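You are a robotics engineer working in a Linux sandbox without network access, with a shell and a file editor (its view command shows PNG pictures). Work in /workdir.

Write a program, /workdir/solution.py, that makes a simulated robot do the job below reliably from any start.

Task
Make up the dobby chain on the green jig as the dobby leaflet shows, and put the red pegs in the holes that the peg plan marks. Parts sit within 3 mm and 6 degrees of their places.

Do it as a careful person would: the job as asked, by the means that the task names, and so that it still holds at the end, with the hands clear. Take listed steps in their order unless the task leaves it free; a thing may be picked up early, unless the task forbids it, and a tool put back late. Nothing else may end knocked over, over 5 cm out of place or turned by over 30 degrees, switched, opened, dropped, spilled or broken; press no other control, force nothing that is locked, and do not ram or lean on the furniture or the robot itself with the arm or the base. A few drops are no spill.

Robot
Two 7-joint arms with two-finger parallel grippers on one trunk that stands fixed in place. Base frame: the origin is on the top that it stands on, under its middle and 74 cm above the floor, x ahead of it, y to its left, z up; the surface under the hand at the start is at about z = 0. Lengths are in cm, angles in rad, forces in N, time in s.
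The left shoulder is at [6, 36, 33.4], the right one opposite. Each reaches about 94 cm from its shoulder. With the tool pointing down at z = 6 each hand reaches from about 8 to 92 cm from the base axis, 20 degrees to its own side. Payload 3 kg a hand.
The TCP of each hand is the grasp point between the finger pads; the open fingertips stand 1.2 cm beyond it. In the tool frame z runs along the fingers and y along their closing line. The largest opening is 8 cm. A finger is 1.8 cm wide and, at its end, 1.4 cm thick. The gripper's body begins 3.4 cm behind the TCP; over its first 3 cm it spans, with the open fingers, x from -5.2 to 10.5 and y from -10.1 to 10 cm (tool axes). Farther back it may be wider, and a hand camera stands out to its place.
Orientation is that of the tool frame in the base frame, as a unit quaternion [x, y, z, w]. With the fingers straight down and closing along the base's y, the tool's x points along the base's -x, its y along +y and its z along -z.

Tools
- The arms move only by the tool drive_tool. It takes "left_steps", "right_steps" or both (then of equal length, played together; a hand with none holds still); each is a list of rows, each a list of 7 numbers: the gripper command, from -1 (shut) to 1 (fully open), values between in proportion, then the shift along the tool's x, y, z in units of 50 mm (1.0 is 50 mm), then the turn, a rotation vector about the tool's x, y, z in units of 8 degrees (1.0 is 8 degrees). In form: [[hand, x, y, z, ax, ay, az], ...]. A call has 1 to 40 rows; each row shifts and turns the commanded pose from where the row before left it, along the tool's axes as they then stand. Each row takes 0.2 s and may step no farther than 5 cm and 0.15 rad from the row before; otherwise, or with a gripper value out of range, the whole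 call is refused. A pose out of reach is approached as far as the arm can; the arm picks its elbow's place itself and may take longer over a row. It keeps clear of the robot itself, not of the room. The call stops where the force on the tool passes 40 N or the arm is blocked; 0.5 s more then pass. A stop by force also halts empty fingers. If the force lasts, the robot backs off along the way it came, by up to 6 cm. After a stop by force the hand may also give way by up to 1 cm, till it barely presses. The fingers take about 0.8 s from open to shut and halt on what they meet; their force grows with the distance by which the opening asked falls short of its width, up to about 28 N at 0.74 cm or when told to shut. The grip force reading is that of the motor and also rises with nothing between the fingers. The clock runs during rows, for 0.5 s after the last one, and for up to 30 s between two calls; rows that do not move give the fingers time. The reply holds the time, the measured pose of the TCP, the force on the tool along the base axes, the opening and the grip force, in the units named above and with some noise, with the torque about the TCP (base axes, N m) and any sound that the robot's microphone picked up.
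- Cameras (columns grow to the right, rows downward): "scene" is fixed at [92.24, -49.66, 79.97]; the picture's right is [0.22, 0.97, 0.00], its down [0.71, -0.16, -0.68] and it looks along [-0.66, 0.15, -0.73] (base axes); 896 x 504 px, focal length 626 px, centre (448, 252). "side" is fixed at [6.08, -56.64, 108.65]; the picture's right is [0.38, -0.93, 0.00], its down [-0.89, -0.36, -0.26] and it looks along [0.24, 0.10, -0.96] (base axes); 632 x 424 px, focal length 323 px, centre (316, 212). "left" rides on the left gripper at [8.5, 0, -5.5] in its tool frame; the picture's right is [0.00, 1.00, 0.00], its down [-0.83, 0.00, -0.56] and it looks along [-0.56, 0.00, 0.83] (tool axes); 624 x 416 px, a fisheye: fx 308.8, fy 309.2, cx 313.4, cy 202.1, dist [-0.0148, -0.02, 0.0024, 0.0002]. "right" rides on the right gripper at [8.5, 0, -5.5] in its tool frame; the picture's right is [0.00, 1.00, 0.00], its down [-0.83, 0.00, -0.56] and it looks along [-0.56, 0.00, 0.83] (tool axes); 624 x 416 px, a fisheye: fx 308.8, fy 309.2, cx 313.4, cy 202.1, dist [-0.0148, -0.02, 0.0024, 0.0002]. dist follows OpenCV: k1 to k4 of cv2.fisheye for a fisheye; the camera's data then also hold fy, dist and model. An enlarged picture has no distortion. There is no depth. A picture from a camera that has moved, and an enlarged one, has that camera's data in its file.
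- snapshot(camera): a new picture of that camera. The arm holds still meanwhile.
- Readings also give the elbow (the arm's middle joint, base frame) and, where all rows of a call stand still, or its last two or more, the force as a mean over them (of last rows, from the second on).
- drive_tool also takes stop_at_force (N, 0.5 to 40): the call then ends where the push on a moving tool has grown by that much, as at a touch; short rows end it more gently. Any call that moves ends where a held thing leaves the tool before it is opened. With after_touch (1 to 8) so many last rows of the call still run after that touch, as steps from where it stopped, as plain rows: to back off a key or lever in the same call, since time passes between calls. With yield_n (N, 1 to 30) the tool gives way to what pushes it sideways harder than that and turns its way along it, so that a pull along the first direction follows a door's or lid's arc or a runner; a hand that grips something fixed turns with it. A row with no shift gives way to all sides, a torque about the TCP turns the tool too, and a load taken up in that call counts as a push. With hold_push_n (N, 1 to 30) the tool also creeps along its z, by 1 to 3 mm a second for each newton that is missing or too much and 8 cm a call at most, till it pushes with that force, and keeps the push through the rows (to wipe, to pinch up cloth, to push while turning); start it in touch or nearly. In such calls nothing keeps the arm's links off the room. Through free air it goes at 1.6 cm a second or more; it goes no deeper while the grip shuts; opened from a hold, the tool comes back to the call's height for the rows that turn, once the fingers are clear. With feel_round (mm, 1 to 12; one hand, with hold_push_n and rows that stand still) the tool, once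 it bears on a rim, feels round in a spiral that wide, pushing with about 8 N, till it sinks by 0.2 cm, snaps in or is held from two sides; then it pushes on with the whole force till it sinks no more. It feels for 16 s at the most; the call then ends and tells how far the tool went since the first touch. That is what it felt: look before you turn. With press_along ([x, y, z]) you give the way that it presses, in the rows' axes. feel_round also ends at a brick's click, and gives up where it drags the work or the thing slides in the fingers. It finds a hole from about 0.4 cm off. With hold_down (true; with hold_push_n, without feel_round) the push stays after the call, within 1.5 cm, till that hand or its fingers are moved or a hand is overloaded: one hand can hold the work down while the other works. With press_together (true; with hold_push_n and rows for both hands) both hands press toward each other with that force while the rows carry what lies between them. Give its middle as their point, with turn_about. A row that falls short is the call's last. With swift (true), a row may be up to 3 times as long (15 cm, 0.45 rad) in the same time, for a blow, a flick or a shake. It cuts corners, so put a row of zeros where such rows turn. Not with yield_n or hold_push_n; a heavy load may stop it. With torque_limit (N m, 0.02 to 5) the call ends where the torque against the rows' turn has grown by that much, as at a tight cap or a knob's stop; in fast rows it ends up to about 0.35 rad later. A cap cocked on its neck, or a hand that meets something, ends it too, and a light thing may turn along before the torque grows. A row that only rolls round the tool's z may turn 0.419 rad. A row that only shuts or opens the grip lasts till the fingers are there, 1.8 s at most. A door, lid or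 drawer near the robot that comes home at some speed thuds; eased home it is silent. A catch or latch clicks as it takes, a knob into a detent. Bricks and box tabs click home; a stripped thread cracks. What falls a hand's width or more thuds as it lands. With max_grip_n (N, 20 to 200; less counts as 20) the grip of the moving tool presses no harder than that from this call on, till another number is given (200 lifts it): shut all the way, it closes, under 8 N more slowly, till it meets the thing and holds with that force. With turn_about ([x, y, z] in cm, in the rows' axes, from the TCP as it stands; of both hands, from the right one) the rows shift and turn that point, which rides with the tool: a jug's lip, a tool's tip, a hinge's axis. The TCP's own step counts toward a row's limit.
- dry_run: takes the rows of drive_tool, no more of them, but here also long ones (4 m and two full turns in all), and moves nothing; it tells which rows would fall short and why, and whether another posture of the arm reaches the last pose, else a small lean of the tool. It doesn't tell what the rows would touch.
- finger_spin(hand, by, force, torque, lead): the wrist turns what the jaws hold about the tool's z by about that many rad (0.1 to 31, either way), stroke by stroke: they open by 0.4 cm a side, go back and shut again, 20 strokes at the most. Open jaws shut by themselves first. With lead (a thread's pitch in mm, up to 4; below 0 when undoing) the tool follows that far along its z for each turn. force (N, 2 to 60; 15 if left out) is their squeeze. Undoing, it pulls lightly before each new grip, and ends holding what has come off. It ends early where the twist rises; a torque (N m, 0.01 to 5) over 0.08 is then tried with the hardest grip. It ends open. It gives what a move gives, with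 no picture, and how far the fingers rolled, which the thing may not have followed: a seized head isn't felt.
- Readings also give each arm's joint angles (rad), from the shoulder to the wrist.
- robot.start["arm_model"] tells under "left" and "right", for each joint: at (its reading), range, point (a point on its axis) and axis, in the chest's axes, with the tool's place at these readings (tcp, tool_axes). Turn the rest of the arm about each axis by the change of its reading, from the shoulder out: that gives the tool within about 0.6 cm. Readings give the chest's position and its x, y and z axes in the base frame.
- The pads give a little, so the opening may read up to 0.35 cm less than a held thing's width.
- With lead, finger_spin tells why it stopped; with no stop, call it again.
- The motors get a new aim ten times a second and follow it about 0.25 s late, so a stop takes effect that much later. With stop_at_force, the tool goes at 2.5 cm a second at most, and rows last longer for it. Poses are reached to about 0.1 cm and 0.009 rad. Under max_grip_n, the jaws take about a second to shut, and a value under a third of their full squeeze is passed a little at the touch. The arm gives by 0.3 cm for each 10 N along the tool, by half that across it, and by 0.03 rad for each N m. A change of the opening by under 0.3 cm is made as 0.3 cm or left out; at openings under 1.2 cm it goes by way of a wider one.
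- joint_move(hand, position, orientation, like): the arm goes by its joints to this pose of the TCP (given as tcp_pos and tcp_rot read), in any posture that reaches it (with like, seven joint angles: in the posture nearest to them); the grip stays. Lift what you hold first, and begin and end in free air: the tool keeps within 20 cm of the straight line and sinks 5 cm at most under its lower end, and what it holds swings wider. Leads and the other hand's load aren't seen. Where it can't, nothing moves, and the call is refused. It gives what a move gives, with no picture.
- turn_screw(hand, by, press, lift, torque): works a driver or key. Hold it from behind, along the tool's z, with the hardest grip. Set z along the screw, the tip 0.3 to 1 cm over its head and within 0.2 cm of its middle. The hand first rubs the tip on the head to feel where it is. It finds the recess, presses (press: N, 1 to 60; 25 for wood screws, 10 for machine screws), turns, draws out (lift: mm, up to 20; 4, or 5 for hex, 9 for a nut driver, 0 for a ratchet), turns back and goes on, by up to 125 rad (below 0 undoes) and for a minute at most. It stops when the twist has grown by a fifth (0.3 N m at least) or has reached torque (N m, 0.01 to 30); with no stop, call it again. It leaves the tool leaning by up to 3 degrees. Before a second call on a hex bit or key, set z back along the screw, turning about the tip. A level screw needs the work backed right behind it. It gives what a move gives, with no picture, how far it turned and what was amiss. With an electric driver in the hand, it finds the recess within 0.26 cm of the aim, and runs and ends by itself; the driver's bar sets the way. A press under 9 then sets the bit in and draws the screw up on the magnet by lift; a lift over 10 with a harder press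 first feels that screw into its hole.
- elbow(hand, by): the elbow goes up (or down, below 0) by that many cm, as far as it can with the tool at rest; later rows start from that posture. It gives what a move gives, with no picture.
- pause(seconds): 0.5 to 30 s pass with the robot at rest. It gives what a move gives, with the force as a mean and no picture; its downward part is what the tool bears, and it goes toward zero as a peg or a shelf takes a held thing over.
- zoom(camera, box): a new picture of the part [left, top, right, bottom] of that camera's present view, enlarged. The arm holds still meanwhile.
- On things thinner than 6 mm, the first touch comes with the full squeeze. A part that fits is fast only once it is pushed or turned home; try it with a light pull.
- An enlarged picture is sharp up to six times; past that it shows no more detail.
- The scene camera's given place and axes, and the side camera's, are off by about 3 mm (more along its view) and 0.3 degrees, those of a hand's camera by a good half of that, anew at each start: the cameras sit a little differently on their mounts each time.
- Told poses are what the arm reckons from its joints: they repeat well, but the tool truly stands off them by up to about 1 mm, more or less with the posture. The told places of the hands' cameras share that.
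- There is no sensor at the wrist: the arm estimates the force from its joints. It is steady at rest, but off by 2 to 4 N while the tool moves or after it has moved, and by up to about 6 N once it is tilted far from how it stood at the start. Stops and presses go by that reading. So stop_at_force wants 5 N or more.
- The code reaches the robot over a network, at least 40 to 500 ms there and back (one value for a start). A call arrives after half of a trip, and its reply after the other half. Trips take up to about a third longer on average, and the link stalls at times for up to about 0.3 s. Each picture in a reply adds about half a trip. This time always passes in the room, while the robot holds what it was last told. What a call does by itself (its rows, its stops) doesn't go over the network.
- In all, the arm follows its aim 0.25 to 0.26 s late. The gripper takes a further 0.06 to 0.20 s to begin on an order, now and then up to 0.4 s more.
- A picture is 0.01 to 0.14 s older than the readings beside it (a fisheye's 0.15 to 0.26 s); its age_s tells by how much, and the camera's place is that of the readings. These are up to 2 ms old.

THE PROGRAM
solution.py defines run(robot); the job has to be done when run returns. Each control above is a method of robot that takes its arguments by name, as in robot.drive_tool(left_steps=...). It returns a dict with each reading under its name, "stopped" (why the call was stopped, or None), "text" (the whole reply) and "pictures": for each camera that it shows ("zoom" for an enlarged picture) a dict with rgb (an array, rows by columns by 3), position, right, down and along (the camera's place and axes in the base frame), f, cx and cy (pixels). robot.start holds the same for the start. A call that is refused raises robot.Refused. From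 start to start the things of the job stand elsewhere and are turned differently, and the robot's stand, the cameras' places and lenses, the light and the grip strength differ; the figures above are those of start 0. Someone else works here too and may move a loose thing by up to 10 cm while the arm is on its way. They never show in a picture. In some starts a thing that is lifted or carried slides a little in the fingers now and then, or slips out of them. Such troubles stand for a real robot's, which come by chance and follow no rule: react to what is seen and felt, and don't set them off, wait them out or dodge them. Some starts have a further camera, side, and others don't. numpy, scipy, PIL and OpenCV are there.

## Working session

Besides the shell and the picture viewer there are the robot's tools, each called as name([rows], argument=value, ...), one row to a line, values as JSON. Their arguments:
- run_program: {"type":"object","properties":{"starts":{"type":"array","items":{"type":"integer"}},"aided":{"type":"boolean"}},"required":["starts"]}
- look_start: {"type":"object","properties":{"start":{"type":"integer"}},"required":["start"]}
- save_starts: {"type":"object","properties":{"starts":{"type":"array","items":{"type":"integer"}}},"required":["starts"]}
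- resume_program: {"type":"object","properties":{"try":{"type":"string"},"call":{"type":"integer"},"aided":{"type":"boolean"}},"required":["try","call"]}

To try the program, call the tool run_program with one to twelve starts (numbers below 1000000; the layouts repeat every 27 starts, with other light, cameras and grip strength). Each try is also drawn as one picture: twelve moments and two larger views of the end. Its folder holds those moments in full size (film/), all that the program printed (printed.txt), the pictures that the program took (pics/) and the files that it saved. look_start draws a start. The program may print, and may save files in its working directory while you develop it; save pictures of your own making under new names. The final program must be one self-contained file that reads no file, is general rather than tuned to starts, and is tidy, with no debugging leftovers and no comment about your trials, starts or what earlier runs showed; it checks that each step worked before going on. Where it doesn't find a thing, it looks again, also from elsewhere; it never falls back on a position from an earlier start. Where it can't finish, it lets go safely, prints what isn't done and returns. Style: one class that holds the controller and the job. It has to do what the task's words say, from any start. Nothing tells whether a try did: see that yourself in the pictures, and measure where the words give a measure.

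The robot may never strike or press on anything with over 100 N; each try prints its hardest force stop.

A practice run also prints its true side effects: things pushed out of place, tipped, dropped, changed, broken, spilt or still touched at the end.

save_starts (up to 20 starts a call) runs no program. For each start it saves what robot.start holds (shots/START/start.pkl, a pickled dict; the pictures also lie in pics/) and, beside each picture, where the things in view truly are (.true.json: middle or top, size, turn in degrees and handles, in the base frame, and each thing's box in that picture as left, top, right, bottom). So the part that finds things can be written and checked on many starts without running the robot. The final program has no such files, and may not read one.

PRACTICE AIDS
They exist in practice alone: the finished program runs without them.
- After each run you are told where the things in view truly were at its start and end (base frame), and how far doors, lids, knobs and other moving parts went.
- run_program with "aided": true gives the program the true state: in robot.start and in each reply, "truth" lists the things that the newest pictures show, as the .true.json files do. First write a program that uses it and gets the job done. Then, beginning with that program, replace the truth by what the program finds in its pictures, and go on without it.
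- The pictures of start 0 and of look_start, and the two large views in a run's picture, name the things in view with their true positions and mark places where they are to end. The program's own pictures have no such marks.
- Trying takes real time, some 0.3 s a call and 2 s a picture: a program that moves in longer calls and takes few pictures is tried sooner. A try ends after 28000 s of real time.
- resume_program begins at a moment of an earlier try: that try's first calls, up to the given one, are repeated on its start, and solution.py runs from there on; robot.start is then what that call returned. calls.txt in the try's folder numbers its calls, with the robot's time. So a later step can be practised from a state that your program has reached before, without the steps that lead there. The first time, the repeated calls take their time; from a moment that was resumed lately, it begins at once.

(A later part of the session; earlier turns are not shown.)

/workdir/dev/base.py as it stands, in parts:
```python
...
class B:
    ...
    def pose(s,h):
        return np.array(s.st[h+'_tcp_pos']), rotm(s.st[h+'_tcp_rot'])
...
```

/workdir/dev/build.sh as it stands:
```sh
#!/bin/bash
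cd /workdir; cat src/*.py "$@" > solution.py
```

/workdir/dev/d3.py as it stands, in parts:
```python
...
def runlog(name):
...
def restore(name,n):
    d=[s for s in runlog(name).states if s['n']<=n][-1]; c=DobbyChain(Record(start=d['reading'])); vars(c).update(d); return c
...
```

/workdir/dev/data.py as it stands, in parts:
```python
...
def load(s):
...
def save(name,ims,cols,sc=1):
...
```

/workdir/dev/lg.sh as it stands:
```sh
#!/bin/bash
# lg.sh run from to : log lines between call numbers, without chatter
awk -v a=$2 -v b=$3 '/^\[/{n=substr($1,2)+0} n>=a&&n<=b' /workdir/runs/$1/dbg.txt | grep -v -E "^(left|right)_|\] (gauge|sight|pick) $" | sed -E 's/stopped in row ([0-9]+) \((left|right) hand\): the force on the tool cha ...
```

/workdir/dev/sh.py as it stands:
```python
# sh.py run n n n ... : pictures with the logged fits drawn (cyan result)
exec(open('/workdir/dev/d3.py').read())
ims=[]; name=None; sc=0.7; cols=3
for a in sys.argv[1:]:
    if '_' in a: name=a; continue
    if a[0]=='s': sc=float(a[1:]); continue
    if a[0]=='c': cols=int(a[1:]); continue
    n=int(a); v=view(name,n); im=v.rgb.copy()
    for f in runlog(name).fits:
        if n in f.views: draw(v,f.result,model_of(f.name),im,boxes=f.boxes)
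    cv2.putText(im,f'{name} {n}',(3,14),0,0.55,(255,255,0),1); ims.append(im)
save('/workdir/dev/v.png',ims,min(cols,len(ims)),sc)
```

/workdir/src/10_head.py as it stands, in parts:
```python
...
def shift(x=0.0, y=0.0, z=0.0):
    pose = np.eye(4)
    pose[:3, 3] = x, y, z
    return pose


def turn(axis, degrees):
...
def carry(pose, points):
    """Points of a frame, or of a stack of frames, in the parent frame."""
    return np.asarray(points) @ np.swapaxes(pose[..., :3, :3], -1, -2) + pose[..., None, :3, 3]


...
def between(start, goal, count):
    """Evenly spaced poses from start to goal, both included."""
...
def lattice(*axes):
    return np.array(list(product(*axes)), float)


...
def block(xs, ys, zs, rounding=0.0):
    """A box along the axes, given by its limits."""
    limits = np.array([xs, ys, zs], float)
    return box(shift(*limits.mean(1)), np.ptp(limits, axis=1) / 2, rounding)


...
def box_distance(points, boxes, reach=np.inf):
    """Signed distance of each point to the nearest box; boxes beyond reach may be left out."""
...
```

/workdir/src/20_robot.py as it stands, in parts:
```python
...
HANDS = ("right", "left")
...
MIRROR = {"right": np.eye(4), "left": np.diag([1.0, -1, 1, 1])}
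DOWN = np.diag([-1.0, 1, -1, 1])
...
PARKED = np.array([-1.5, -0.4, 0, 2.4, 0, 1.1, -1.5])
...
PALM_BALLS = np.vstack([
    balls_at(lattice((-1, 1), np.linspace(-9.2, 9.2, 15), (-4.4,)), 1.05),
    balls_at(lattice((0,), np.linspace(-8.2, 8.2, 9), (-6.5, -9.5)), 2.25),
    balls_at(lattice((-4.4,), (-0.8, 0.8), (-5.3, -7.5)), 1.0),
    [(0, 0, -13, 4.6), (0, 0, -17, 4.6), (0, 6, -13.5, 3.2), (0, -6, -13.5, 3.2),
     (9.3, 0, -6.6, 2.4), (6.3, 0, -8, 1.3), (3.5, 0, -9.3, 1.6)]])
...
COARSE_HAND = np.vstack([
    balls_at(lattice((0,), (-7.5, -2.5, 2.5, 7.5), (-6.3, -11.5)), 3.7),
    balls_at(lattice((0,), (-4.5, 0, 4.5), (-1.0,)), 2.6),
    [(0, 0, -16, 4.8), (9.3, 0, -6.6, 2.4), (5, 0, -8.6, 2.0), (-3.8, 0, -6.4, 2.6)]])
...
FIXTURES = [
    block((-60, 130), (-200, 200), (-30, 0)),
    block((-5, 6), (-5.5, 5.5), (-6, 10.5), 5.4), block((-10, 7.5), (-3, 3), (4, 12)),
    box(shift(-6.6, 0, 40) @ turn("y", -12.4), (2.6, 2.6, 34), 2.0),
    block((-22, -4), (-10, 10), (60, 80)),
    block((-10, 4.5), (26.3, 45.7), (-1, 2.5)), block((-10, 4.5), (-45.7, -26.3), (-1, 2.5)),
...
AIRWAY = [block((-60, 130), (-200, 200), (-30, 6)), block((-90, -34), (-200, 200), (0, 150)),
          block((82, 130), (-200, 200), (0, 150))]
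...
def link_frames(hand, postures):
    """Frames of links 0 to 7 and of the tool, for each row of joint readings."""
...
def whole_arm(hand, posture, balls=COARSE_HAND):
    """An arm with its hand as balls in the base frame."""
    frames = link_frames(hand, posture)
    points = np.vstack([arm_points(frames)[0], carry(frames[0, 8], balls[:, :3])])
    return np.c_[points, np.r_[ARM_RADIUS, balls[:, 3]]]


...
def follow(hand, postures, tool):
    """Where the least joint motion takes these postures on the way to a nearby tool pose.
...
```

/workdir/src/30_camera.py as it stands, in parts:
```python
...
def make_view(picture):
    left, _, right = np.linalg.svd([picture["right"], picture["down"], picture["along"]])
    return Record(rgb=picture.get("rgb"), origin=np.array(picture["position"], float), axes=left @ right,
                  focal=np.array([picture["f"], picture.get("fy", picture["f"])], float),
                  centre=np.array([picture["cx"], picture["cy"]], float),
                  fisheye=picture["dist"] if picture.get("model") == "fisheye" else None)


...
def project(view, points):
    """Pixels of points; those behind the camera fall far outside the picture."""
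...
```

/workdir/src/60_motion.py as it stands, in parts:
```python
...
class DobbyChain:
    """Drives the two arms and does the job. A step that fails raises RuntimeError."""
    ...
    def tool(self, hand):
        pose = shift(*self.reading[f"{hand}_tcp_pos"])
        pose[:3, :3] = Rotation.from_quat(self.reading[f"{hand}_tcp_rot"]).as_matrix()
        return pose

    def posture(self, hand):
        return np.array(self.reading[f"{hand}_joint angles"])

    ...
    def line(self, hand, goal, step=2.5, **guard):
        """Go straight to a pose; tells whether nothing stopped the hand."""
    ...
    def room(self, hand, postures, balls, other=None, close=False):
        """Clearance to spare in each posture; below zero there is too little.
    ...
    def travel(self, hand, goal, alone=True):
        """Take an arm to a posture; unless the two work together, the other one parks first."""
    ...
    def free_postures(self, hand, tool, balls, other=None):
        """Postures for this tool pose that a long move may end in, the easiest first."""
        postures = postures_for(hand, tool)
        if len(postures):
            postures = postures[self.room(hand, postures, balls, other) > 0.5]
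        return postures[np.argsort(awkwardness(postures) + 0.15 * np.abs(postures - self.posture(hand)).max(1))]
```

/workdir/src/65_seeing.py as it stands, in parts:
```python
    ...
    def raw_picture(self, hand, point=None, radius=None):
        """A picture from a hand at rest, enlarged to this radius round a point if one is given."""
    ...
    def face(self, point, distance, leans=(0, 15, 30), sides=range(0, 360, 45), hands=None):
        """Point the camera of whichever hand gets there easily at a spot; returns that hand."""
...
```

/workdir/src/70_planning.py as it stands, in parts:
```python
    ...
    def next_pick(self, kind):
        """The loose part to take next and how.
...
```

View /workdir/dev/v.png

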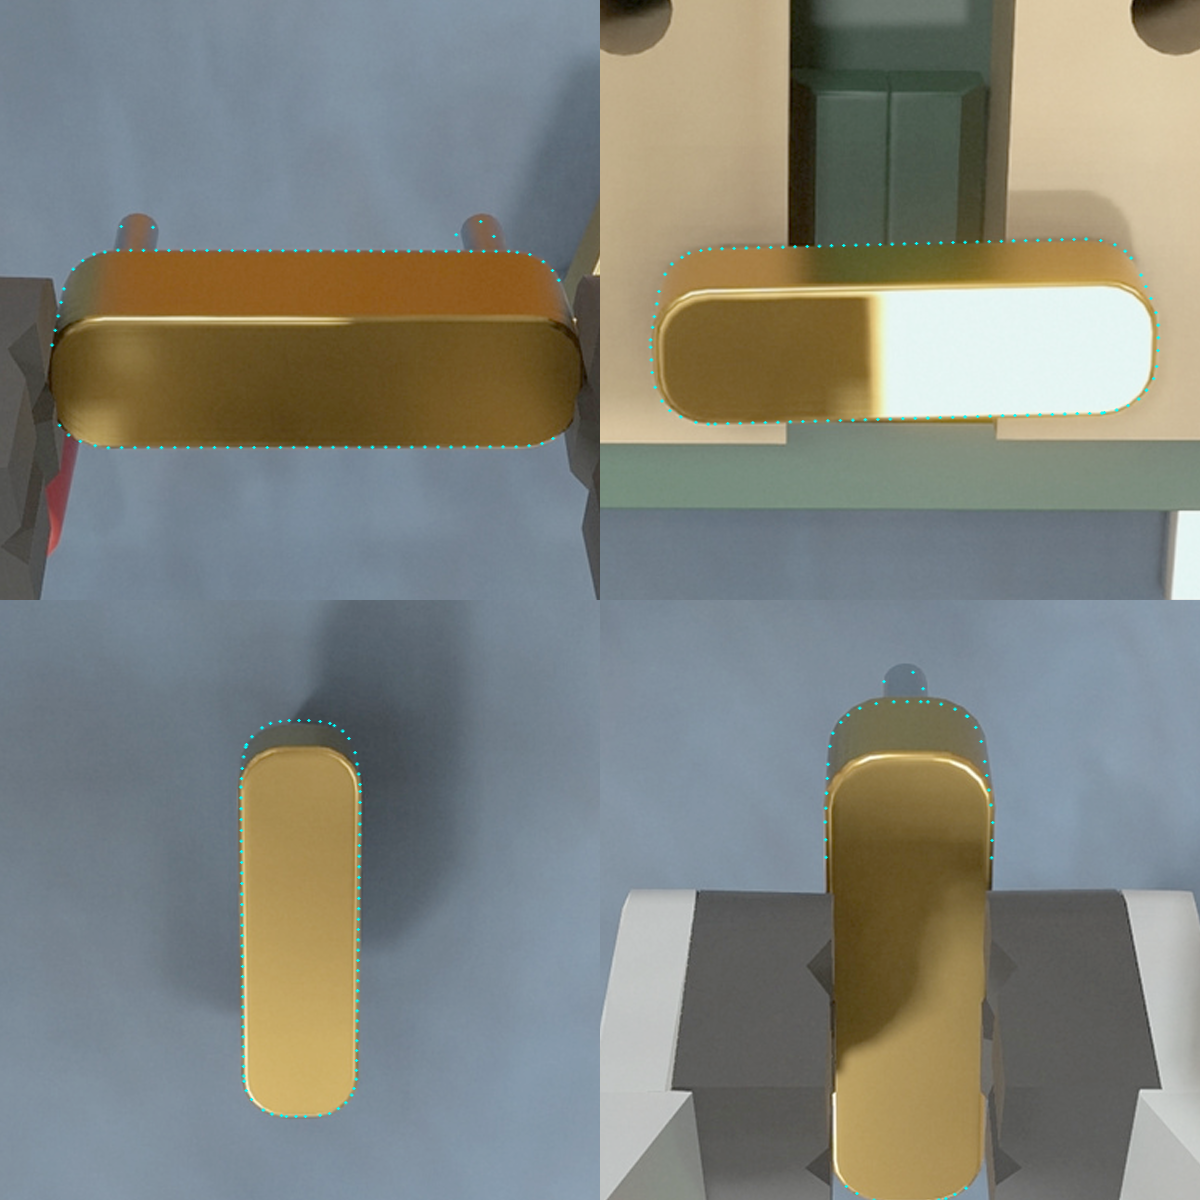

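```bash
cd /workdir && dev/lg.sh 015_start16 399 420 | grep -v "^ "; echo; dev/lg.sh 015_start16 545 563 260| grep -v "^ "; echo;  dev/lg.sh 015_start22 526 533 260| grep -v "^ "; echo; dev/lg.sh 015_start22 805 832 | grep -v "^ "
```

```text
[399] survey done 24.3s 
[399] next_pick link
[399] next_pick done 0.7s [ 4.37 -60.1 1.27] z[0. 0. 1.] yaw13.9 right w1.15 pitch15 gap1.00 tool [ 4.45 -60.08 3.05] z[-0.25 -0.06 -0.97] yaw13.9
[400] joint right 0 [ 51.6 -33.95 15.25] w 8.0 F [-0.4 -1.6 -0.8] t 639.2 
[401] joint right 0 [ 42.56 -66.91 13.93] w 8.0 F [1.7 0.1 0.4] t 641.8 
[402] joint right 0 [ 6.11 -68.18 13.22] w 8.0 F [ 0.1 -1.1 0.9] t 643.9 
[403] joint right 0 [ 4.57 -60.04 11.64] w 8.0 F [-0.6 -1.7 0.4] t 645.2 
[405] fit link q0.49 n62 moved [0.01 0.06 0. ] [0. 0. 0.27] | err [ 0.08 -0.04 0.17] tyaw 104.0 ttilt 0
[406] drive right 1 [ 4.43 -60.1 11.58] w 2.45 F [-0.8 -1.7 0.3] t 649.3 
[407] drive right 2 [ 4.41 -59.9 6.82] w 2.45 F [ 0.8 0.5 -1.2] t 650.4 
[408] drive right 10 {'stop_at_force': 8} [ 4.52 -60.09 3.09] w 2.45 F [-0.1 -1.3 1. ] t 653.2 
[409] drive right 1 [ 4.52 -60.09 3.11] w 1.09 F [-0.1 -1.5 1.1] t 654.4 
[410] drive right 3 [ 4.46 -60.01 6.81] w 1.09 F [ 0.6 0.2 -0.6] t 655.7 
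[411] drive right 4 [ 4.46 -60.05 11.57] w 1.09 F [ 0.9 -0.8 -1.6] t 657.3 
[413] fit link q0.17 n40 moved [ 0.14 -0.1 -0.02] [ 0.02 -0.09 -0. ] | err [ 0.14 -0.07 0.17] tyaw 104.0 ttilt 3
[413] fit link q0.18 n41 moved [-0.33 -0.13 0.01] [ 0.95 -3.79 -0.01] | err [-1.13 -0.3 0.5 ] tyaw 104.0 ttilt 3
[413] fit link q0.15 n33 moved [ 0.13 -0.1 0.33] [ 0.16 -0.64 -0. ] | err [-0.25 -0.16 0.58] tyaw 104.0 ttilt 3
[413] fit link q0.13 n42 moved [-0.3 -0.21 0.28] [-1.88 7.49 0.02] | err [ 0.09 -0.08 0.56] tyaw 104.0 ttilt 3
[413] fit link q0.17 n55 moved [ 0.17 -0.18 -0.41] [ 1.59 -6.34 -0.01] | err [0.96 0.05 0.17] tyaw 104.0 ttilt 3
[413] !! gauge the link can't be made out in the right hand
[413] !! pick the link can't be made out in the right hand
[413] set_down right w1.15 pitch15 gap1.00 tool [33.51 -1.17 2.94] z[-0. 0.26 -0.97] yaw-90.2
[414] joint right 0 [ 13.78 -59.52 13.39] w 1.09 F [ 0.3 -0.9 0. ] t 660.5 
[415] !! set_down joint_move was refused: it found no way there; nothing moved
[416] drive right 7 [ 4.42 -60.07 11.65] w 1.09 F [-0.8 -0.2 -0.3] t 662.9 
[416] set_down right w1.15 pitch15 gap1.00 tool [33.51 -1.17 2.94] z[-0. 0.26 -0.97] yaw-90.2
[417] joint right 0 [ 28.92 -65.41 15.06] w 1.09 F [-0.7 -2. -0.2] t 665.0 
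[418] joint right 0 [ 51.71 -41.6 20.53] w 1.09 F [ 0.3 -1.2 0.4] t 667.0 
[419] joint right 0 [33.49 -1.12 11.58] w 1.09 F [ 0.9 -1.2 -1.3] t 669.3 
[420] drive right 5 {'stop_at_force': 8} [33.56 -1.24 6.85] w 1.09 F [ 0.8 -1.2 -1.5] t 672.0 

[545] drive right 1 [ 40.35 -34.48 12.3 ] w 7.95 F [ 1. -0.1 -0.6] t 891.6 
[547] fit peg q0.34 n39 moved [-0.04 -0.04 0.18] [0. 0. 0.] | err [0.03 0.06 0.24] tyaw 138.0 ttilt 0
[547] insert done 0.3s True
[547] next_pick peg
[547] next_pick done 6.0s [ 19.23 -40.99 1.83] z[0. 0. 1.] yaw0.0 left w1.2 pitch30 gap1.00 tool [ 19.36 -40.92 3.62] z[-0.43 -0.25 -0.87] yaw-150.0
[548] joint right 0 [ 9.03 -79.14 36.99] w 7.95 F [ 0.3 -1.1 0.3] t 902.7 
[549] joint left 0 [57.84 58.55 36.8 ] w 8.0 F [ 0.3 -1.1 1. ] t 906.1 
[550] joint left 0 [61.2 -4.53 38.8 ] w 8.0 F [ 0.2 -1. 0.8] t 909.3 
[551] joint left 0 [ 23.57 -38.51 12.27] w 8.0 F [ 0.2 -1.8 2.6] t 912.0 
[553] fit peg q0.52 n31 moved [0.05 0.18 0. ] [0. 0. 0.] 
[554] drive left 1 [ 23.58 -38.56 12.28] w 2.46 F [ 0.2 -2.1 2.6] t 916.1 
[555] drive left 3 [ 20.82 -40.05 8.99] w 2.46 F [-0.8 -1. 1.7] t 917.4 
[555] !! pick the left hand was stopped on its way
[556] drive left 2 [ 20.73 -40.01 8.88] w 2.46 F [-0.8 -1.3 1.9] t 918.4 
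[557] drive left 4 [ 23.6 -38.62 12.33] w 2.46 F [ 0.2 -1.3 1. ] t 919.9 
[557] survey 
[558] joint left 0 [ 38.77 -29.89 24.7 ] w 2.46 F [-1.3 -1.3 2.3] t 922.3 
[559] drive left 1 [ 38.83 -29.85 24.7 ] w 7.98 F [-1. -1. 2.6] t 923.8 
[562] joint left 0 [69.01 13.03 33.02] w 7.98 F [ 0.7 -1.3 1.4] t 927.7 stopped (left hand): the force on the tool passed its limit at 40 N (the readings are from after the stop); the commanded pose is now the measured one 
[562] !! survey the left arm did not get where it was sent
[562] survey 
[563] joint left 0 [ 39.01 -29.41 24.67] w 7.98 F [ 0.2 -2.3 1.9] t 930.7 

[526] inspect done 0.7s [19.75 0.61 0.6 ] z[-1. 0.03 0. ] yaw178.2 
[526] survey done 24.7s 
[526] next_pick peg
[526] next_pick done 3.1s [ 19.32 -31.45 1.92] z[0. 0. 1.] yaw0.0 left w1.2 pitch20 gap1.00 tool [ 19.34 -31.35 3.65] z[-0.09 -0.33 -0.94] yaw75.0
[527] joint left 0 [ 20.99 -26.89 12.26] w 7.99 F [0.5 1. 2.1] t 857.6 
[529] fit peg q0.55 n68 moved [ 0.16 -0.12 0. ] [0. 0. 0.] | err [ 0.08 -0.07 0.12] tyaw 131.0 ttilt 0
[530] drive left 1 [ 21. -26.89 12.26] w 2.51 F [0.7 1. 2.2] t 860.9 
[531] drive left 3 [ 20.27 -29.01 10.01] w 2.51 F [0. 1.5 1.5] t 862.1 
[531] !! pick the left hand was stopped on its way
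[532] drive left 3 [ 20.29 -28.99 10.01] w 2.51 F [0. 1.5 1.4] t 863.0 
[533] drive left 3 [ 21.03 -26.84 12.23] w 2.51 F [-0.6 0.9 1.9] t 864.5 
[533] survey 

[805] drive left 1 [35.63 8.41 12.07] w 7.95 F [0.9 0.9 1.1] t 1280.3 
[807] fit peg q0.35 n47 moved [-0.05 0.08 0.08] [0. 0. 0.] 
[807] insert done 0.3s True
[807] next_pick peg
[807] next_pick done 3.9s [19.73 0.62 0.6 ] z[-1. 0.03 0. ] yaw178.2 left w1.2 pitch90 gap0.51 tool [20.03 0.61 1.34] z[-0. 0. -1.] yaw-1.8
[808] joint left 0 [20.99 -1.01 13.14] w 7.95 F [1.8 1.6 1.3] t 1288.5 
[809] joint left 0 [19.99 0.66 10.13] w 7.95 F [-0.1 -0.1 2.7] t 1290.3 
[811] fit peg q0.49 n75 moved [-0.11 -0.12 0. ] [-0. -0. 0.22] 
[812] drive left 1 [20.01 0.64 10.15] w 1.98 F [0. 0. 2.7] t 1293.7 
[813] drive left 3 [19.9 0.5 5.19] w 1.98 F [1.8 0.4 2.4] t 1295.1 
[814] drive left 10 {'stop_at_force': 8} [19.88 0.53 1.32] w 1.98 F [-0.6 0.3 3.3] t 1297.9 
[815] drive left 1 [19.87 0.54 1.33] w 1.12 F [-0.5 0.2 3.2] t 1299.0 
[816] drive left 3 [19.95 0.46 5.09] w 1.12 F [ 0.3 -0.3 1.1] t 1300.4 
[817] drive left 4 [20.01 0.64 10.18] w 1.12 F [-0.1 1.4 0.4] t 1302.2 
[819] fit peg q0.34 n43 moved [-0.16 -0.03 0.07] [ 0.09 2.64 -0.01] 
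[819] gauge done 0.1s tool in part [-0.68 -0.08 -0.38] z[ 1. 0. -0.04] yaw-172.7
[819] hand_over 
[820] joint left 0 [35.75 20.75 24.37] w 1.12 F [-1.4 1.4 2. ] t 1307.1 
[822] fit peg q0.40 n35 moved [-0.09 0.21 0.01] [1.78 0.23 0.14] 
[822] fit peg q0.34 n42 moved [-0.19 0.7 0.45] [8.29 1.08 0.64] 
[822] fit peg q0.34 n38 moved [-0.15 0.47 0.21] [9.04 1.17 0.7 ] 
[822] fit peg q0.24 n29 moved [-0.02 -0.09 -0.48] [6.16 0.8 0.48] 
[822] fit peg q0.16 n24 moved [-0.04 0.08 -0.04] [0.89 0.12 0.07] 
[822] !! gauge the peg can't be made out in the left hand
[822] !! hand_over the peg can't be made out in the left hand
[822] set_down left w1.2 pitch87 gap0.71 tool [40.5 26.77 1.28] z[-0.04 0. -1. ] yaw-180.0
[823] joint left 0 [40.44 26.78 10.2 ] w 1.12 F [-0.6 0.8 3.8] t 1313.0 
[824] drive left 6 {'stop_at_force': 8} [40.6 26.79 5.13] w 1.12 F [1.2 1.1 2.5] t 1315.9 
[825] drive left 17 {'stop_at_force': 6} [40.56 26.78 1.31] w 1.12 F [ 0.2 -0.2 3.4] t 1320.2 TOUCH r17
[826] drive left 1 [40.56 26.79 1.31] w 2.15 F [0.2 0.1 2.7] t 1321.5 
[827] drive left 3 [40.51 26.81 5.03] w 2.15 F [1.2 0.5 0.9] t 1322.8 
[828] drive left 4 [40.5 26.74 10.2 ] w 2.15 F [0.7 0.7 0.5] t 1324.4 
[828] survey 
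[829] joint left 0 [34.83 8.85 24.75] w 2.15 F [1. 1.4 1.2] t 1326.8 
[830] drive left 1 [34.85 8.89 24.73] w 7.99 F [1. 1.3 0.8] t 1328.3 
```

```bash
cd /workdir && python3 dev/sh.py 015_start16 405 413 551 015_start22 811 819 822 s0.65 2>&1 | tail -1; python3 - <<'EOF'
exec(open('/workdir/dev/d3.py').read())
print([n for n in runlog('015_start16').views if 399<n<420 or 545<n<560],[n for n in runlog('015_start22').views if 800<n<830])
EOF
```

```text
KeyError: 551
[405, 413, 547, 553] [807, 811, 819, 822]
```

```bash
cd /workdir && python3 dev/sh.py 015_start16 405 413 553 015_start22 811 819 822 s0.65 2>&1 | tail -1; python3 - <<'EOF'
exec(open('/workdir/dev/d3.py').read())
import re
for run,n in(('015_start16',547),('015_start22',526)):
    c=restore(run,n); part,st=c.next_pick('peg')
    print(st.hand,st.posture,st.hover[:3,3],st.over[:3,3])
    q=st.posture
    for p in between(st.hover,st.over,5):
        q=follow(st.hand,q,p)[0]; fr=link_frames(st.hand,q); print(p[:3,3],q,np.linalg.norm(fr[0,5,:3,3]-fr[0,1,:3,3]), c.room(st.hand,[q],PALM_BALLS,close=True))
EOF
grep -A3 -E "^\[(562|609|657|747)\] +joint" runs/015_start16/dbg.txt | cut -c1-120 | grep joint; sed -n 555p runs/015_start16/calls.txt
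```

```text
left [ 0.56  1.29  1.09  1.29 -0.63  0.94  1.98] [ 23.62 -38.56  12.29] [ 19.36 -40.92   7.42]
[ 23.62 -38.56  12.29] [ 0.56  1.29  1.09  1.29 -0.63  0.94  1.98] 66.0543210671552 [3.23]
[ 22.55 -39.15  11.07] [ 0.59  1.31  1.08  1.27 -0.64  0.93  1.99] 66.29541436735462 [2.31]
[ 21.49 -39.74   9.86] [ 0.63  1.33  1.07  1.25 -0.64  0.91  1.99] 66.6014030000278 [1.52]
[ 20.42 -40.33   8.64] [ 0.66  1.35  1.06  1.22 -0.65  0.9   1.99] 66.94711123138799 [0.91]
[ 19.36 -40.92   7.42] [ 0.69  1.38  1.04  1.19 -0.65  0.89  2.  ] 67.33077372278197 [0.51]
left [ 0.99  0.53  0.34  2.07  0.07  0.27 -0.64] [ 21.   -26.86  12.24] [ 19.34 -31.35   7.45]
[ 21.   -26.86  12.24] [ 0.99  0.53  0.34  2.07  0.07  0.27 -0.64] 50.273325035595896 [6.05]
[ 20.59 -27.98  11.04] [ 1.02  0.57  0.32  2.03  0.06  0.27 -0.62] 51.344070162415214 [4.89]
[ 20.17 -29.11   9.84] [ 1.05  0.62  0.3   1.98  0.05  0.26 -0.6 ] 52.44861402880721 [3.86]
[ 19.76 -30.23   8.65] [ 1.08  0.67  0.28  1.94  0.04  0.26 -0.59] 53.58415805665217 [2.77]
[ 19.34 -31.35   7.45] [ 1.11  0.71  0.27  1.89  0.03  0.26 -0.57] 54.74845075760403 [1.26]
[562]     joint left 0  [69.01 13.03 33.02] w 7.98 F [ 0.7 -1.3  1.4] t 927.7 stopped (left hand): the force on the tool
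[563]     joint left 0  [ 39.01 -29.41  24.67] w 7.98 F [ 0.2 -2.3  1.9] t 930.7  
[609]     joint left 0  [69.13  7.98 36.88] w 8.0 F [-0.3 -1.3  3.2] t 1029.5 stopped (left hand): the force on the tool
[610]     joint left 0  [ 37.5  -31.86  24.72] w 8.0 F [-0.3 -2.2  1.3] t 1032.5  
[657]     joint left 0  [69.81 14.55 35.34] w 7.98 F [-1.5  0.1  1.3] t 1140.5 stopped (left hand): the force on the too
[658]     joint left 0  [ 39.39 -29.41  24.61] w 7.98 F [-0.4 -1.7  1.6] t 1142.9  
[747]     joint left 0  [68.79  8.19 38.64] w 8.0 F [-0.5 -1.2  0.9] t 1345.2 stopped (left hand): the force on the tool
[748]     joint left 0  [69.55 14.   38.7 ] w 8.0 F [-0.1 -0.4  0.9] t 1346.6 stopped (left hand): the force on the tool
555 918.4 s drive_tool
```

View /workdir/dev/v.png

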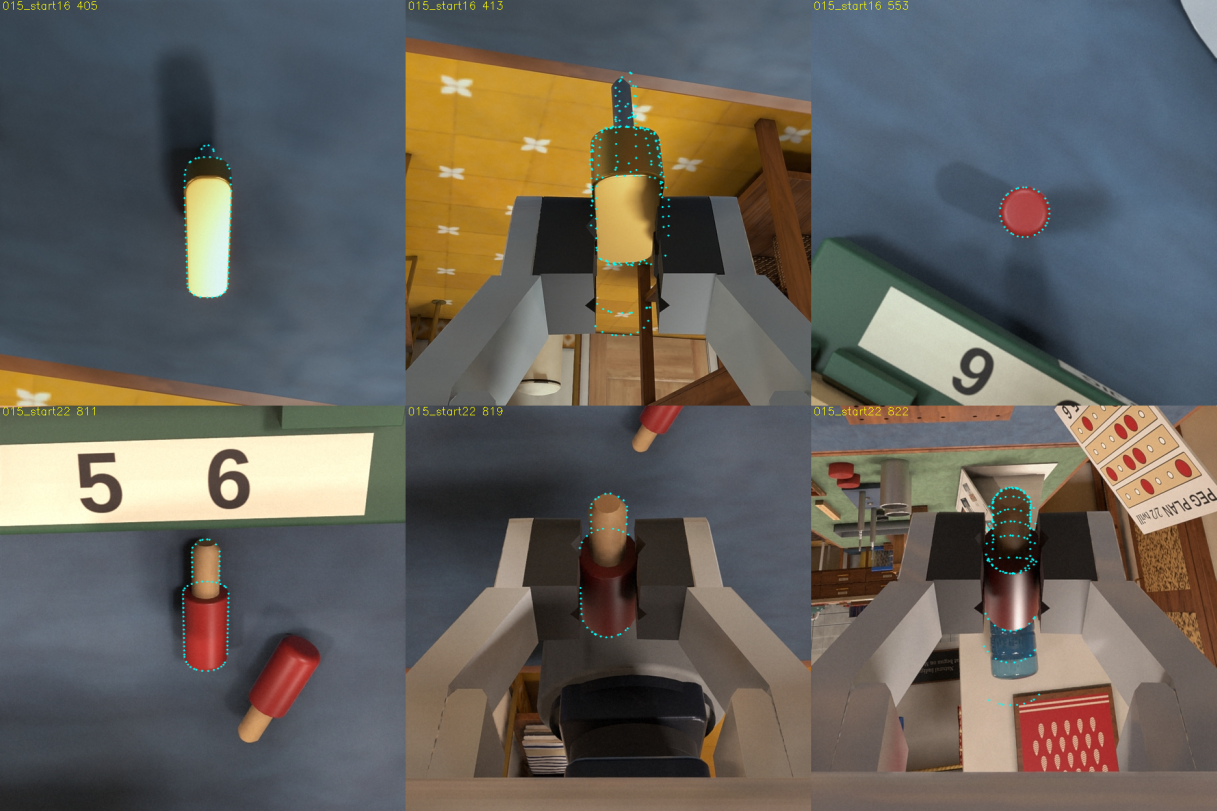

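```bash
cd /workdir && ls runs/015_start16/film; python3 - <<'EOF'
exec(open('/workdir/dev/d3.py').read())
c=restore('015_start16',547)
for b in c.tall: print(b.pose[:3,3],b.half)
for n,d in runlog('015_start16').views.items():
    if 555<n<570 or 30<n<60: print(n,d['hand'],d['tool'][:3,3],d['tool'][:3,2])
EOF
dev/lg.sh 015_start16 557 570 100;  dev/lg.sh 015_start16 604 612 100; dev/lg.sh 015_start16 697 708 100
```

```text
00_0s.png
01_35s.png
02_82s.png
03_141s.png
04_221s.png
05_307s.png
06_469s.png
07_644s.png
08_794s.png
09_931s.png
10_1170s.png
11_1347s.png
[ 61.28 -27.01  11.99] [15.35 21.    1.52]
[ 62.23 -27.01   0.25] [ 8.41 21.    1.25]
[ 58.3  -60.57   7.96] [10.7   9.7   1.52]
[ 58.8  -60.55   0.25] [5.62 9.7  1.25]
[  64.53 -145.53    8.29] [15.   54.47 18.  ]
[ 64.53 109.47   8.29] [15.   90.53 18.  ]
32 right [ 37.27 -32.99  22.46] [-0.56 -0.   -0.83]
35 right [ 36.25 -32.03  24.7 ] [-0.56 -0.   -0.83]
38 right [ 41.76 -48.    24.83] [-0.33  0.   -0.94]
41 right [ 41.71 -72.97  24.83] [-0.33 -0.   -0.94]
44 right [ 22.27 -74.01  24.71] [-0.56  0.   -0.83]
47 right [ 20.37 -48.95  24.62] [-0.56  0.   -0.83]
51 right [ 20.25 -23.99  24.69] [-0.56  0.   -0.83]
54 right [24.28 -0.03 24.69] [-0.56 -0.   -0.83]
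57 right [39.78  1.9  24.87] [-0.33  0.   -0.94]
561 left [ 38.83 -29.85  24.7 ] [-0.49 -0.28 -0.83]
565 left [ 39.01 -29.4   24.66] [-0.48 -0.28 -0.83]
[557] drive left 4 [ 23.6 -38.62 12.33] w 2.46 F [ 0.2 -1.3 1. ] t 919.9 
[557] survey 
[558] joint left 0 [ 38.77 -29.89 24.7 ] w 2.46 F [-1.3 -1.3 2.3] t 922.3 
[559] drive left 1 [ 38.83 -29.85 24.7 ] w 7.98 F [-1. -1. 2.6] t 923.8 
[562] joint left 0 [69.01 13.03 33.02] w 7.98 F [ 0.7 -1.3 1.4] t 927.7 stopped (left hand): the for
[562] !! survey the left arm did not get where it was sent
[562] survey 
[563] joint left 0 [ 39.01 -29.41 24.67] w 7.98 F [ 0.2 -2.3 1.9] t 930.7 
[566] joint left 0 [67.03 42.39 38.22] w 7.98 F [ 1.4 -1.5 0.8] t 936.0 
[567] joint left 0 [16.25 80.51 44.29] w 7.98 F [ 0.6 -2.5 0.9] t 939.5 
[568] joint left 0 [ 9.15 79.19 36.96] w 7.98 F [ 1. -1.5 1.2] t 940.7 
[569] joint right 0 [ 51.43 -47.48 24.65] w 7.95 F [ 0.1 -0.7 1. ] t 943.8 
[604] drive left 4 [ 23.68 -38.5 12.15] w 2.5 F [ 0.3 -1.7 1.7] t 1022.0 
[604] survey 
[605] joint left 0 [ 38.64 -32.26 24.73] w 2.5 F [-0.1 -1.4 2.4] t 1024.3 
[606] drive left 1 [ 38.64 -32.26 24.68] w 8.0 F [-0.2 -1.3 2.5] t 1025.6 
[609] joint left 0 [69.13 7.98 36.88] w 8.0 F [-0.3 -1.3 3.2] t 1029.5 stopped (left hand): the forc
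[609] !! survey the left arm did not get where it was sent
[609] survey 
[610] joint left 0 [ 37.5 -31.86 24.72] w 8.0 F [-0.3 -2.2 1.3] t 1032.5 
[697] drive left 3 [ 20.81 -40.01 9.01] w 2.46 F [ 0.8 -1.2 1.3] t 1238.8 
[697] !! pick the left hand was stopped on its way
[698] drive left 2 [ 20.82 -40.01 9.03] w 2.46 F [ 0.8 -1.2 1.4] t 1239.8 
[699] drive left 4 [ 23.64 -38.54 12.27] w 2.46 F [-1.4 -1.5 0.7] t 1241.4 
[699] survey 
[700] joint left 0 [ 38.57 -31.19 24.7 ] w 2.46 F [-0.9 -1.4 1.7] t 1243.7 
[701] drive left 1 [ 38.58 -31.2 24.67] w 7.97 F [-0.9 -1.4 1.7] t 1245.2 
[704] joint left 0 [63.43 16.06 36.52] w 7.97 F [-0.7 -1.1 1.6] t 1249.6 
[705] joint left 0 [49.98 64.31 36.98] w 7.97 F [ 0.2 -0.7 0.2] t 1252.5 
[706] joint left 0 [ 9.09 79.14 36.89] w 7.97 F [ 0.5 -0.7 1.1] t 1254.7 
[707] joint right 0 [ 51.12 -49.2 24.69] w 7.95 F [ 1.2 0.7 -0.2] t 1258.7 
```

View /workdir/runs/015_start16/film.png

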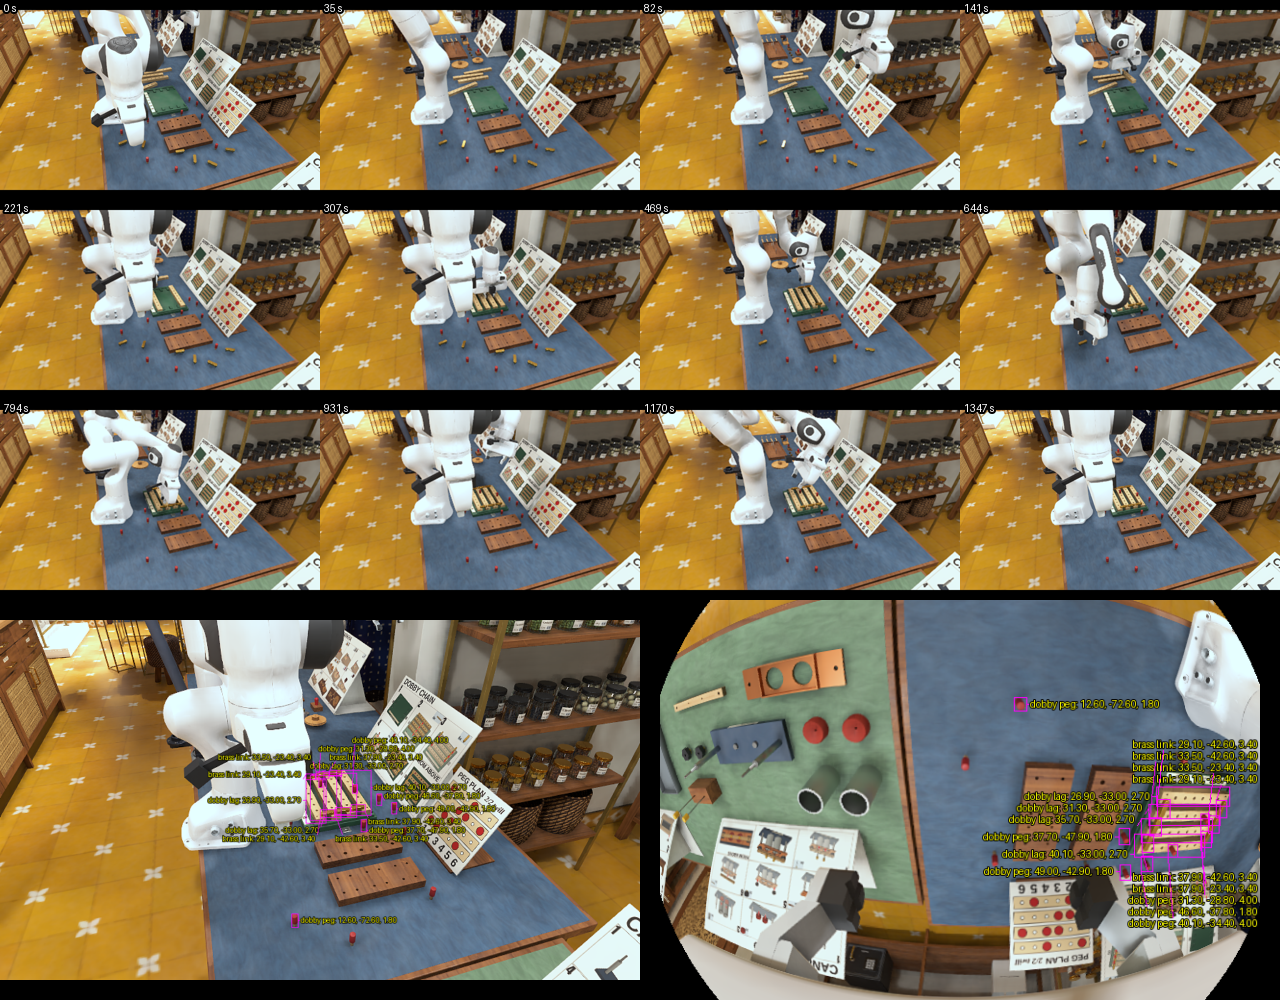

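```bash
cd /workdir && python3 - <<'EOF'
exec(open('/workdir/dev/d3.py').read())
import json
ims=[]
for f,j in (('film/11_1347s.png','pics/000_scene.json'),('pics/000_left.png','pics/000_left.json')):
    im=np.ascontiguousarray(cv2.imread('runs/015_start16/'+f)[...,::-1]); p=json.load(open('runs/015_start16/'+j)); p['rgb']=im; v=make_view(p); print(im.shape,v.origin)
    for x,col in((60,(255,255,0)),(70,(0,255,255)),(80,(255,0,255)),(-10,(255,255,255))):
        for a in project(v,lattice((x,),range(-80,60,3),(0,))): cv2.circle(im,tuple(int(t) for t in a),1,col,-1)
    ims.append(im)
save('dev/v.png',ims,2,0.9)
EOF
```

```text
(400, 640, 3) [   2.1  -123.12   69.52]
(416, 624, 3) [46.66 -9.45 40.  ]
```

View /workdir/dev/v.png

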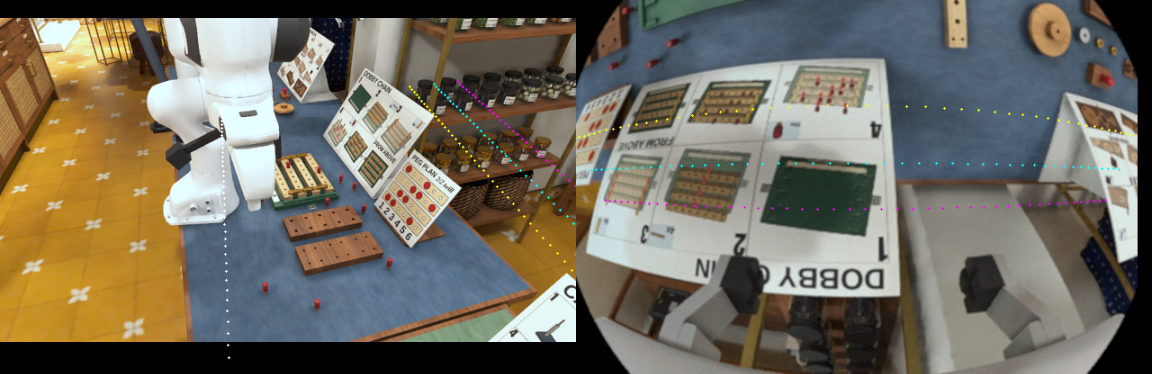

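```bash
cd /workdir && python3 - <<'EOF'
exec(open('/workdir/dev/d3.py').read())
for run,n,stall in(('015_start16',547,(20.81,-40.01,9.0)),('015_start22',526,(20.28,-29,10.0))):
    c=restore(run,n); part,st=c.next_pick('peg')
    p=st.over.copy(); p[:3,3]=stall
    q=follow(st.hand,st.posture,p)[0]; A=whole_arm(st.hand,q,PALM_BALLS); B=whole_arm('right',PARKED)
    G=cdist(A[:,:3],B[:,:3])-A[:,3:]-B[:,3]; i,j=np.unravel_index(G.argmin(),G.shape); print('other',G.min(),i,A[i],j,B[j])
    for k,b in enumerate(FIXTURES):
        g=box_distance(A[9:,:3],[b])-A[9:,3]; 
        if g.min()<12: print(k,g.min(),g.argmin()+9,A[9+g.argmin()])
EOF
grep -l -i -E "itself|own body|clear of" runs/*/printed.txt | head; grep -h -i -o -E ".{60}(itself|own body|clear of).{80}" runs/*/printed.txt | sort | uniq -c | sort -rn | head -5
```

```text
other 2.0073168953478193 29 [ 21.36 -26.64  28.77   5.  ] 10 [ 13.48 -35.47  33.4    5.7 ]
0 10.389941293222087 85 [ 26.   -36.09  11.39   1.  ]
8 6.575745147959022 64 [ 17.36 -31.37  13.31   1.05]
other 4.7868076129886346 35 [ 11.54 -26.06  14.47   1.05] 4 [  6.  -36.   16.4   5.7]
0 10.616844629864195 91 [ 23.12 -18.37  13.02   2.4 ]
4 9.738145052248798 16 [10.5  11.81 55.69  5.5 ]
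8 6.577160197954402 35 [ 11.54 -26.06  14.47   1.05]
```

```bash
cd /workdir && grep -l dry_run runs/*/calls.txt; grep -h -i -E "short" runs/0*/printed.txt | cut -c1-420 | head -8; cat dev/exp_finger.py | head -40
```

```text
runs/007_start11/calls.txt
runs/010_start11/calls.txt
right hand would fall short: row 1, 2, 3, 4 (row 1: the arm would meet the robot's body; short by 2.4 cm and 0.0 rad; no clear posture reaches the last pose from here)
DRY {'text': "right hand would fall short: row 10, 11, 12, 13, 14, 15, 16, 17 (row 10: the arm would meet the robot's body; short by 1.0 cm and 0.0 rad; no clear posture reaches the last pose from here)", 'right hand would fall short': "row 10, 11, 12, 13, 14, 15, 16, 17 (row 10: the arm would meet the robot's body; short by 1.0 cm and 0.0 rad; no clear posture reaches the last pose from here)"}
DRY {'text': "right hand would fall short: row 14, 15, 16, 17 (row 14: the arm would meet the robot's body; short by 0.5 cm and 0.0 rad; no clear posture reaches the last pose from here)", 'right hand would fall short': "row 14, 15, 16, 17 (row 14: the arm would meet the robot's body; short by 0.5 cm and 0.0 rad; no clear posture reaches the last pose from here)"}
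DRY {'text': "right hand would fall short: row 11, 12, 13, 14, 15, 16, 17 (row 11: the arm would meet the robot's body; short by 1.0 cm and 0.0 rad; no clear posture reaches the last pose from here)", 'right hand would fall short': "row 11, 12, 13, 14, 15, 16, 17 (row 11: the arm would meet the robot's body; short by 1.0 cm and 0.0 rad; no clear posture reaches the last pose from here)"}
DRY {'text': "right hand would fall short: row 12, 13, 14, 15, 16, 17, 18 (row 12: the arm would meet the robot's body; short by 0.9 cm and 0.0 rad; no clear posture reaches the last pose from here)", 'right hand would fall short': "row 12, 13, 14, 15, 16, 17, 18 (row 12: the arm would meet the robot's body; short by 0.9 cm and 0.0 rad; no clear posture reaches the last pose from here)"}
DRY {'text': "right hand would fall short: row 13, 14, 15, 16, 17, 18 (row 13: the arm would meet the robot's body; short by 1.0 cm and 0.0 rad; no clear posture reaches the last pose from here)", 'right hand would fall short': "row 13, 14, 15, 16, 17, 18 (row 13: the arm would meet the robot's body; short by 1.0 cm and 0.0 rad; no clear posture reaches the last pose from here)"}
DRY {'text': "right hand would fall short: row 11, 12, 13, 14, 15, 16, 17 (row 11: the arm would meet the robot's body; short by 1.0 cm and 0.0 rad; no clear posture reaches the last pose from here)", 'right hand would fall short': "row 11, 12, 13, 14, 15, 16, 17 (row 11: the arm would meet the robot's body; short by 1.0 cm and 0.0 rad; no clear posture reaches the last pose from here)"}
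DRY {'text': "right hand would fall short: row 14, 15, 16, 17 (row 14: the arm would meet the robot's body; short by 0.8 cm and 0.0 rad; no clear posture reaches the last pose from here)", 'right hand would fall short': "row 14, 15, 16, 17 (row 14: the arm would meet the robot's body; short by 0.8 cm and 0.0 rad; no clear posture reaches the last pose from here)"}
def run(robot):
    s=DobbyChain(robot); h='right'
    s.tall=[]
    T=s.tool('left')
    if T[0,3]>30: s.line('left',shift(-4,0,42-T[2,3])@T,4)
    def go(T):
        s.travel(h,s.free_postures(h,T,COARSE_HAND)[0])
    def touch(goal):
        s.line(h,goal,0.06,stop_at_force=5); return s.tool(h)[:3,3].round(2), np.round(s.reading[h+'_contact_force'],1), bool(s.reading['stopped'])
    go(shift(37.3,23,14)@DOWN); s.set_fingers(h,0.6); print(s.width(h))
    for d in (0.3,0.7,1.2,1.8,2.5):
        z=2.8-d+1.2
        s.line(h,shift(37.3,22.6,z)@DOWN,1); s.line(h,shift(37.3,22.2,z)@DOWN,0.2)
        print('side',d,*touch(shift(37.3,20.2,z)@DOWN))
        s.line(h,shift(0,1.0,0)@s.tool(h),0.5)
    s.line(h,shift(37.3,23,14)@DOWN)
    for p in (0,15,30,45,60):
        R=turn('z',180)@DOWN@turn('y',p)
        go(shift(35,7,14)@R); s.set_fingers(h,2.0)
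        s.line(h,shift(35,7,1.8+2.1)@R,1)
        a=np.radians(p); print('pitch',p,round(1.8+1.2*np.cos(a)+0.9*np.sin(a),2),*touch(shift(35,7,1.8+0.4)@R))
        s.line(h,shift(35,7,14)@R)
```

```bash
cd /workdir && cat > dev/exp_dry.py <<'EOF'


import re, pickle
def run(robot):
    s=DobbyChain(robot); out=[]; pics=[]
    AIRWAY[2]=block((72,130),(-200,200),(0,150))
    T=s.tool('left')
    if T[0,3]>30: s.line('left',shift(-4,0,42-T[2,3])@T,4)
    s.cast={h:(0,0) for h in HANDS}
    for h in HANDS:
        M=MIRROR[h]
        for name,start,goal in (('mast',(24,-6,12),(2,0,4)),('masthi',(24,-6,26),(-4,0,26)),('mastside',(8,-16,20),(0,0,3)),('other',(30,24,14),(8,35,3)),('other2',(30,24,30),(8,35,24)),('own',(34,-30,12),(8,-36,3))):
            for yaw,pitch in ((0,0),(90,0),(180,0),(-90,0),(0,35),(180,-35)):
                P=M@shift(*start)@turn('z',yaw)@DOWN@turn('y',pitch)@M
                G=P.copy(); G[:3,3]=carry(M,[goal])[0]
                q=s.free_postures(h,P,COARSE_HAND)
                if not len(q): continue
                try: s.travel(h,q[0])
                except RuntimeError as e: print(name,e); continue
                rows=s.rows(h,G,np.linalg.norm(G[:3,3]-P[:3,3])/38)
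                t=robot.dry_run(**{h+'_steps':rows})['text']
                out.append(dict(h=h,name=name,yaw=yaw,pitch=pitch,tool=s.tool(h),goal=G,n=len(rows),q=s.posture(h),text=t))
        for side in (0,-40,40,-80,80):
            if s.face((2,0,4),28,(45,30),(side,),hands=[h]):
                v=s.raw_picture(h,np.array((2,0,4.)),12); pics.append(vars(v))
    pickle.dump((out,pics),open('dry.pkl','wb')); print(len(out),len(pics))
EOF
dev/build.sh dev/exp_dry.py; python3 -c "import solution"
```

```text
(no output)
```

run_program(starts=[21], aided=true)

```text
start 21: the program ran to its end; ended at 309 s after 167 calls; force stops 0; side effects: none; picture: runs/016_start21/film.png
truly, at the start (base frame, cm): dobby lag middle [17.2, 22.4, 0.9], turned 1.0 degrees; dobby lag middle [40.0, 30.7, 0.9], turned 1.0 degrees; dobby lag middle [33.7, 37.3, 0.9], turned 6.0 degrees; dobby lag middle [30.3, 43.8, 0.9], turned 6.0 degrees; brass link middle [44.0, -35.4, 1.1], turned 9.0 degrees; brass link middle [28.6, -38.0, 1.1], turned -149.0 degrees; brass link middle [9.2, -7.9, 1.1], turned -56.0 degrees; brass link middle [28.4, -8.9, 1.1], turned 73.0 degrees; brass link middle [44.4, -7.1, 1.1], turned -66.0 degrees; brass link middle [40.8, -26.9, 2.0], turned -87.0 degrees; dobby peg middle [6.0, -3.9, 1.8], turned 9.0 degrees; dobby peg middle [21.2, 15.5, 1.8], turned -41.0 degrees; dobby peg middle [49.6, 14.6, 1.8], turned 88.0 degrees; dobby peg middle [20.8, -32.0, 1.8], turned -118.0 degrees; dobby peg middle [24.0, -6.3, 1.8], turned -68.0 degrees; dobby peg middle [31.5, -33.1, 1.8], turned -1.0 degrees
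truly, at the end (base frame, cm): dobby lag middle [17.2, 22.4, 0.9], turned 1.0 degrees; dobby lag middle [40.0, 30.7, 0.9], turned 1.0 degrees; dobby lag middle [33.7, 37.3, 0.9], turned 6.0 degrees; dobby lag middle [30.3, 43.8, 0.9], turned 6.0 degrees; brass link middle [44.0, -35.4, 1.1], turned 9.0 degrees; brass link middle [28.6, -38.0, 1.1], turned -149.0 degrees; brass link middle [9.2, -7.9, 1.1], turned -56.0 degrees; brass link middle [28.4, -8.9, 1.1], turned 73.0 degrees; brass link middle [44.4, -7.1, 1.1], turned -66.0 degrees; brass link middle [40.8, -26.9, 2.0], turned -87.0 degrees; dobby peg middle [6.0, -3.9, 1.8], turned 9.0 degrees; dobby peg middle [21.2, 15.5, 1.8], turned -41.0 degrees; dobby peg middle [49.6, 14.6, 1.8], turned 88.0 degrees; dobby peg middle [20.8, -32.0, 1.8], turned -118.0 degrees; dobby peg middle [24.0, -6.3, 1.8], turned -68.0 degrees; dobby peg middle [31.5, -33.1, 1.8], turned -1.0 degrees
58 0
```

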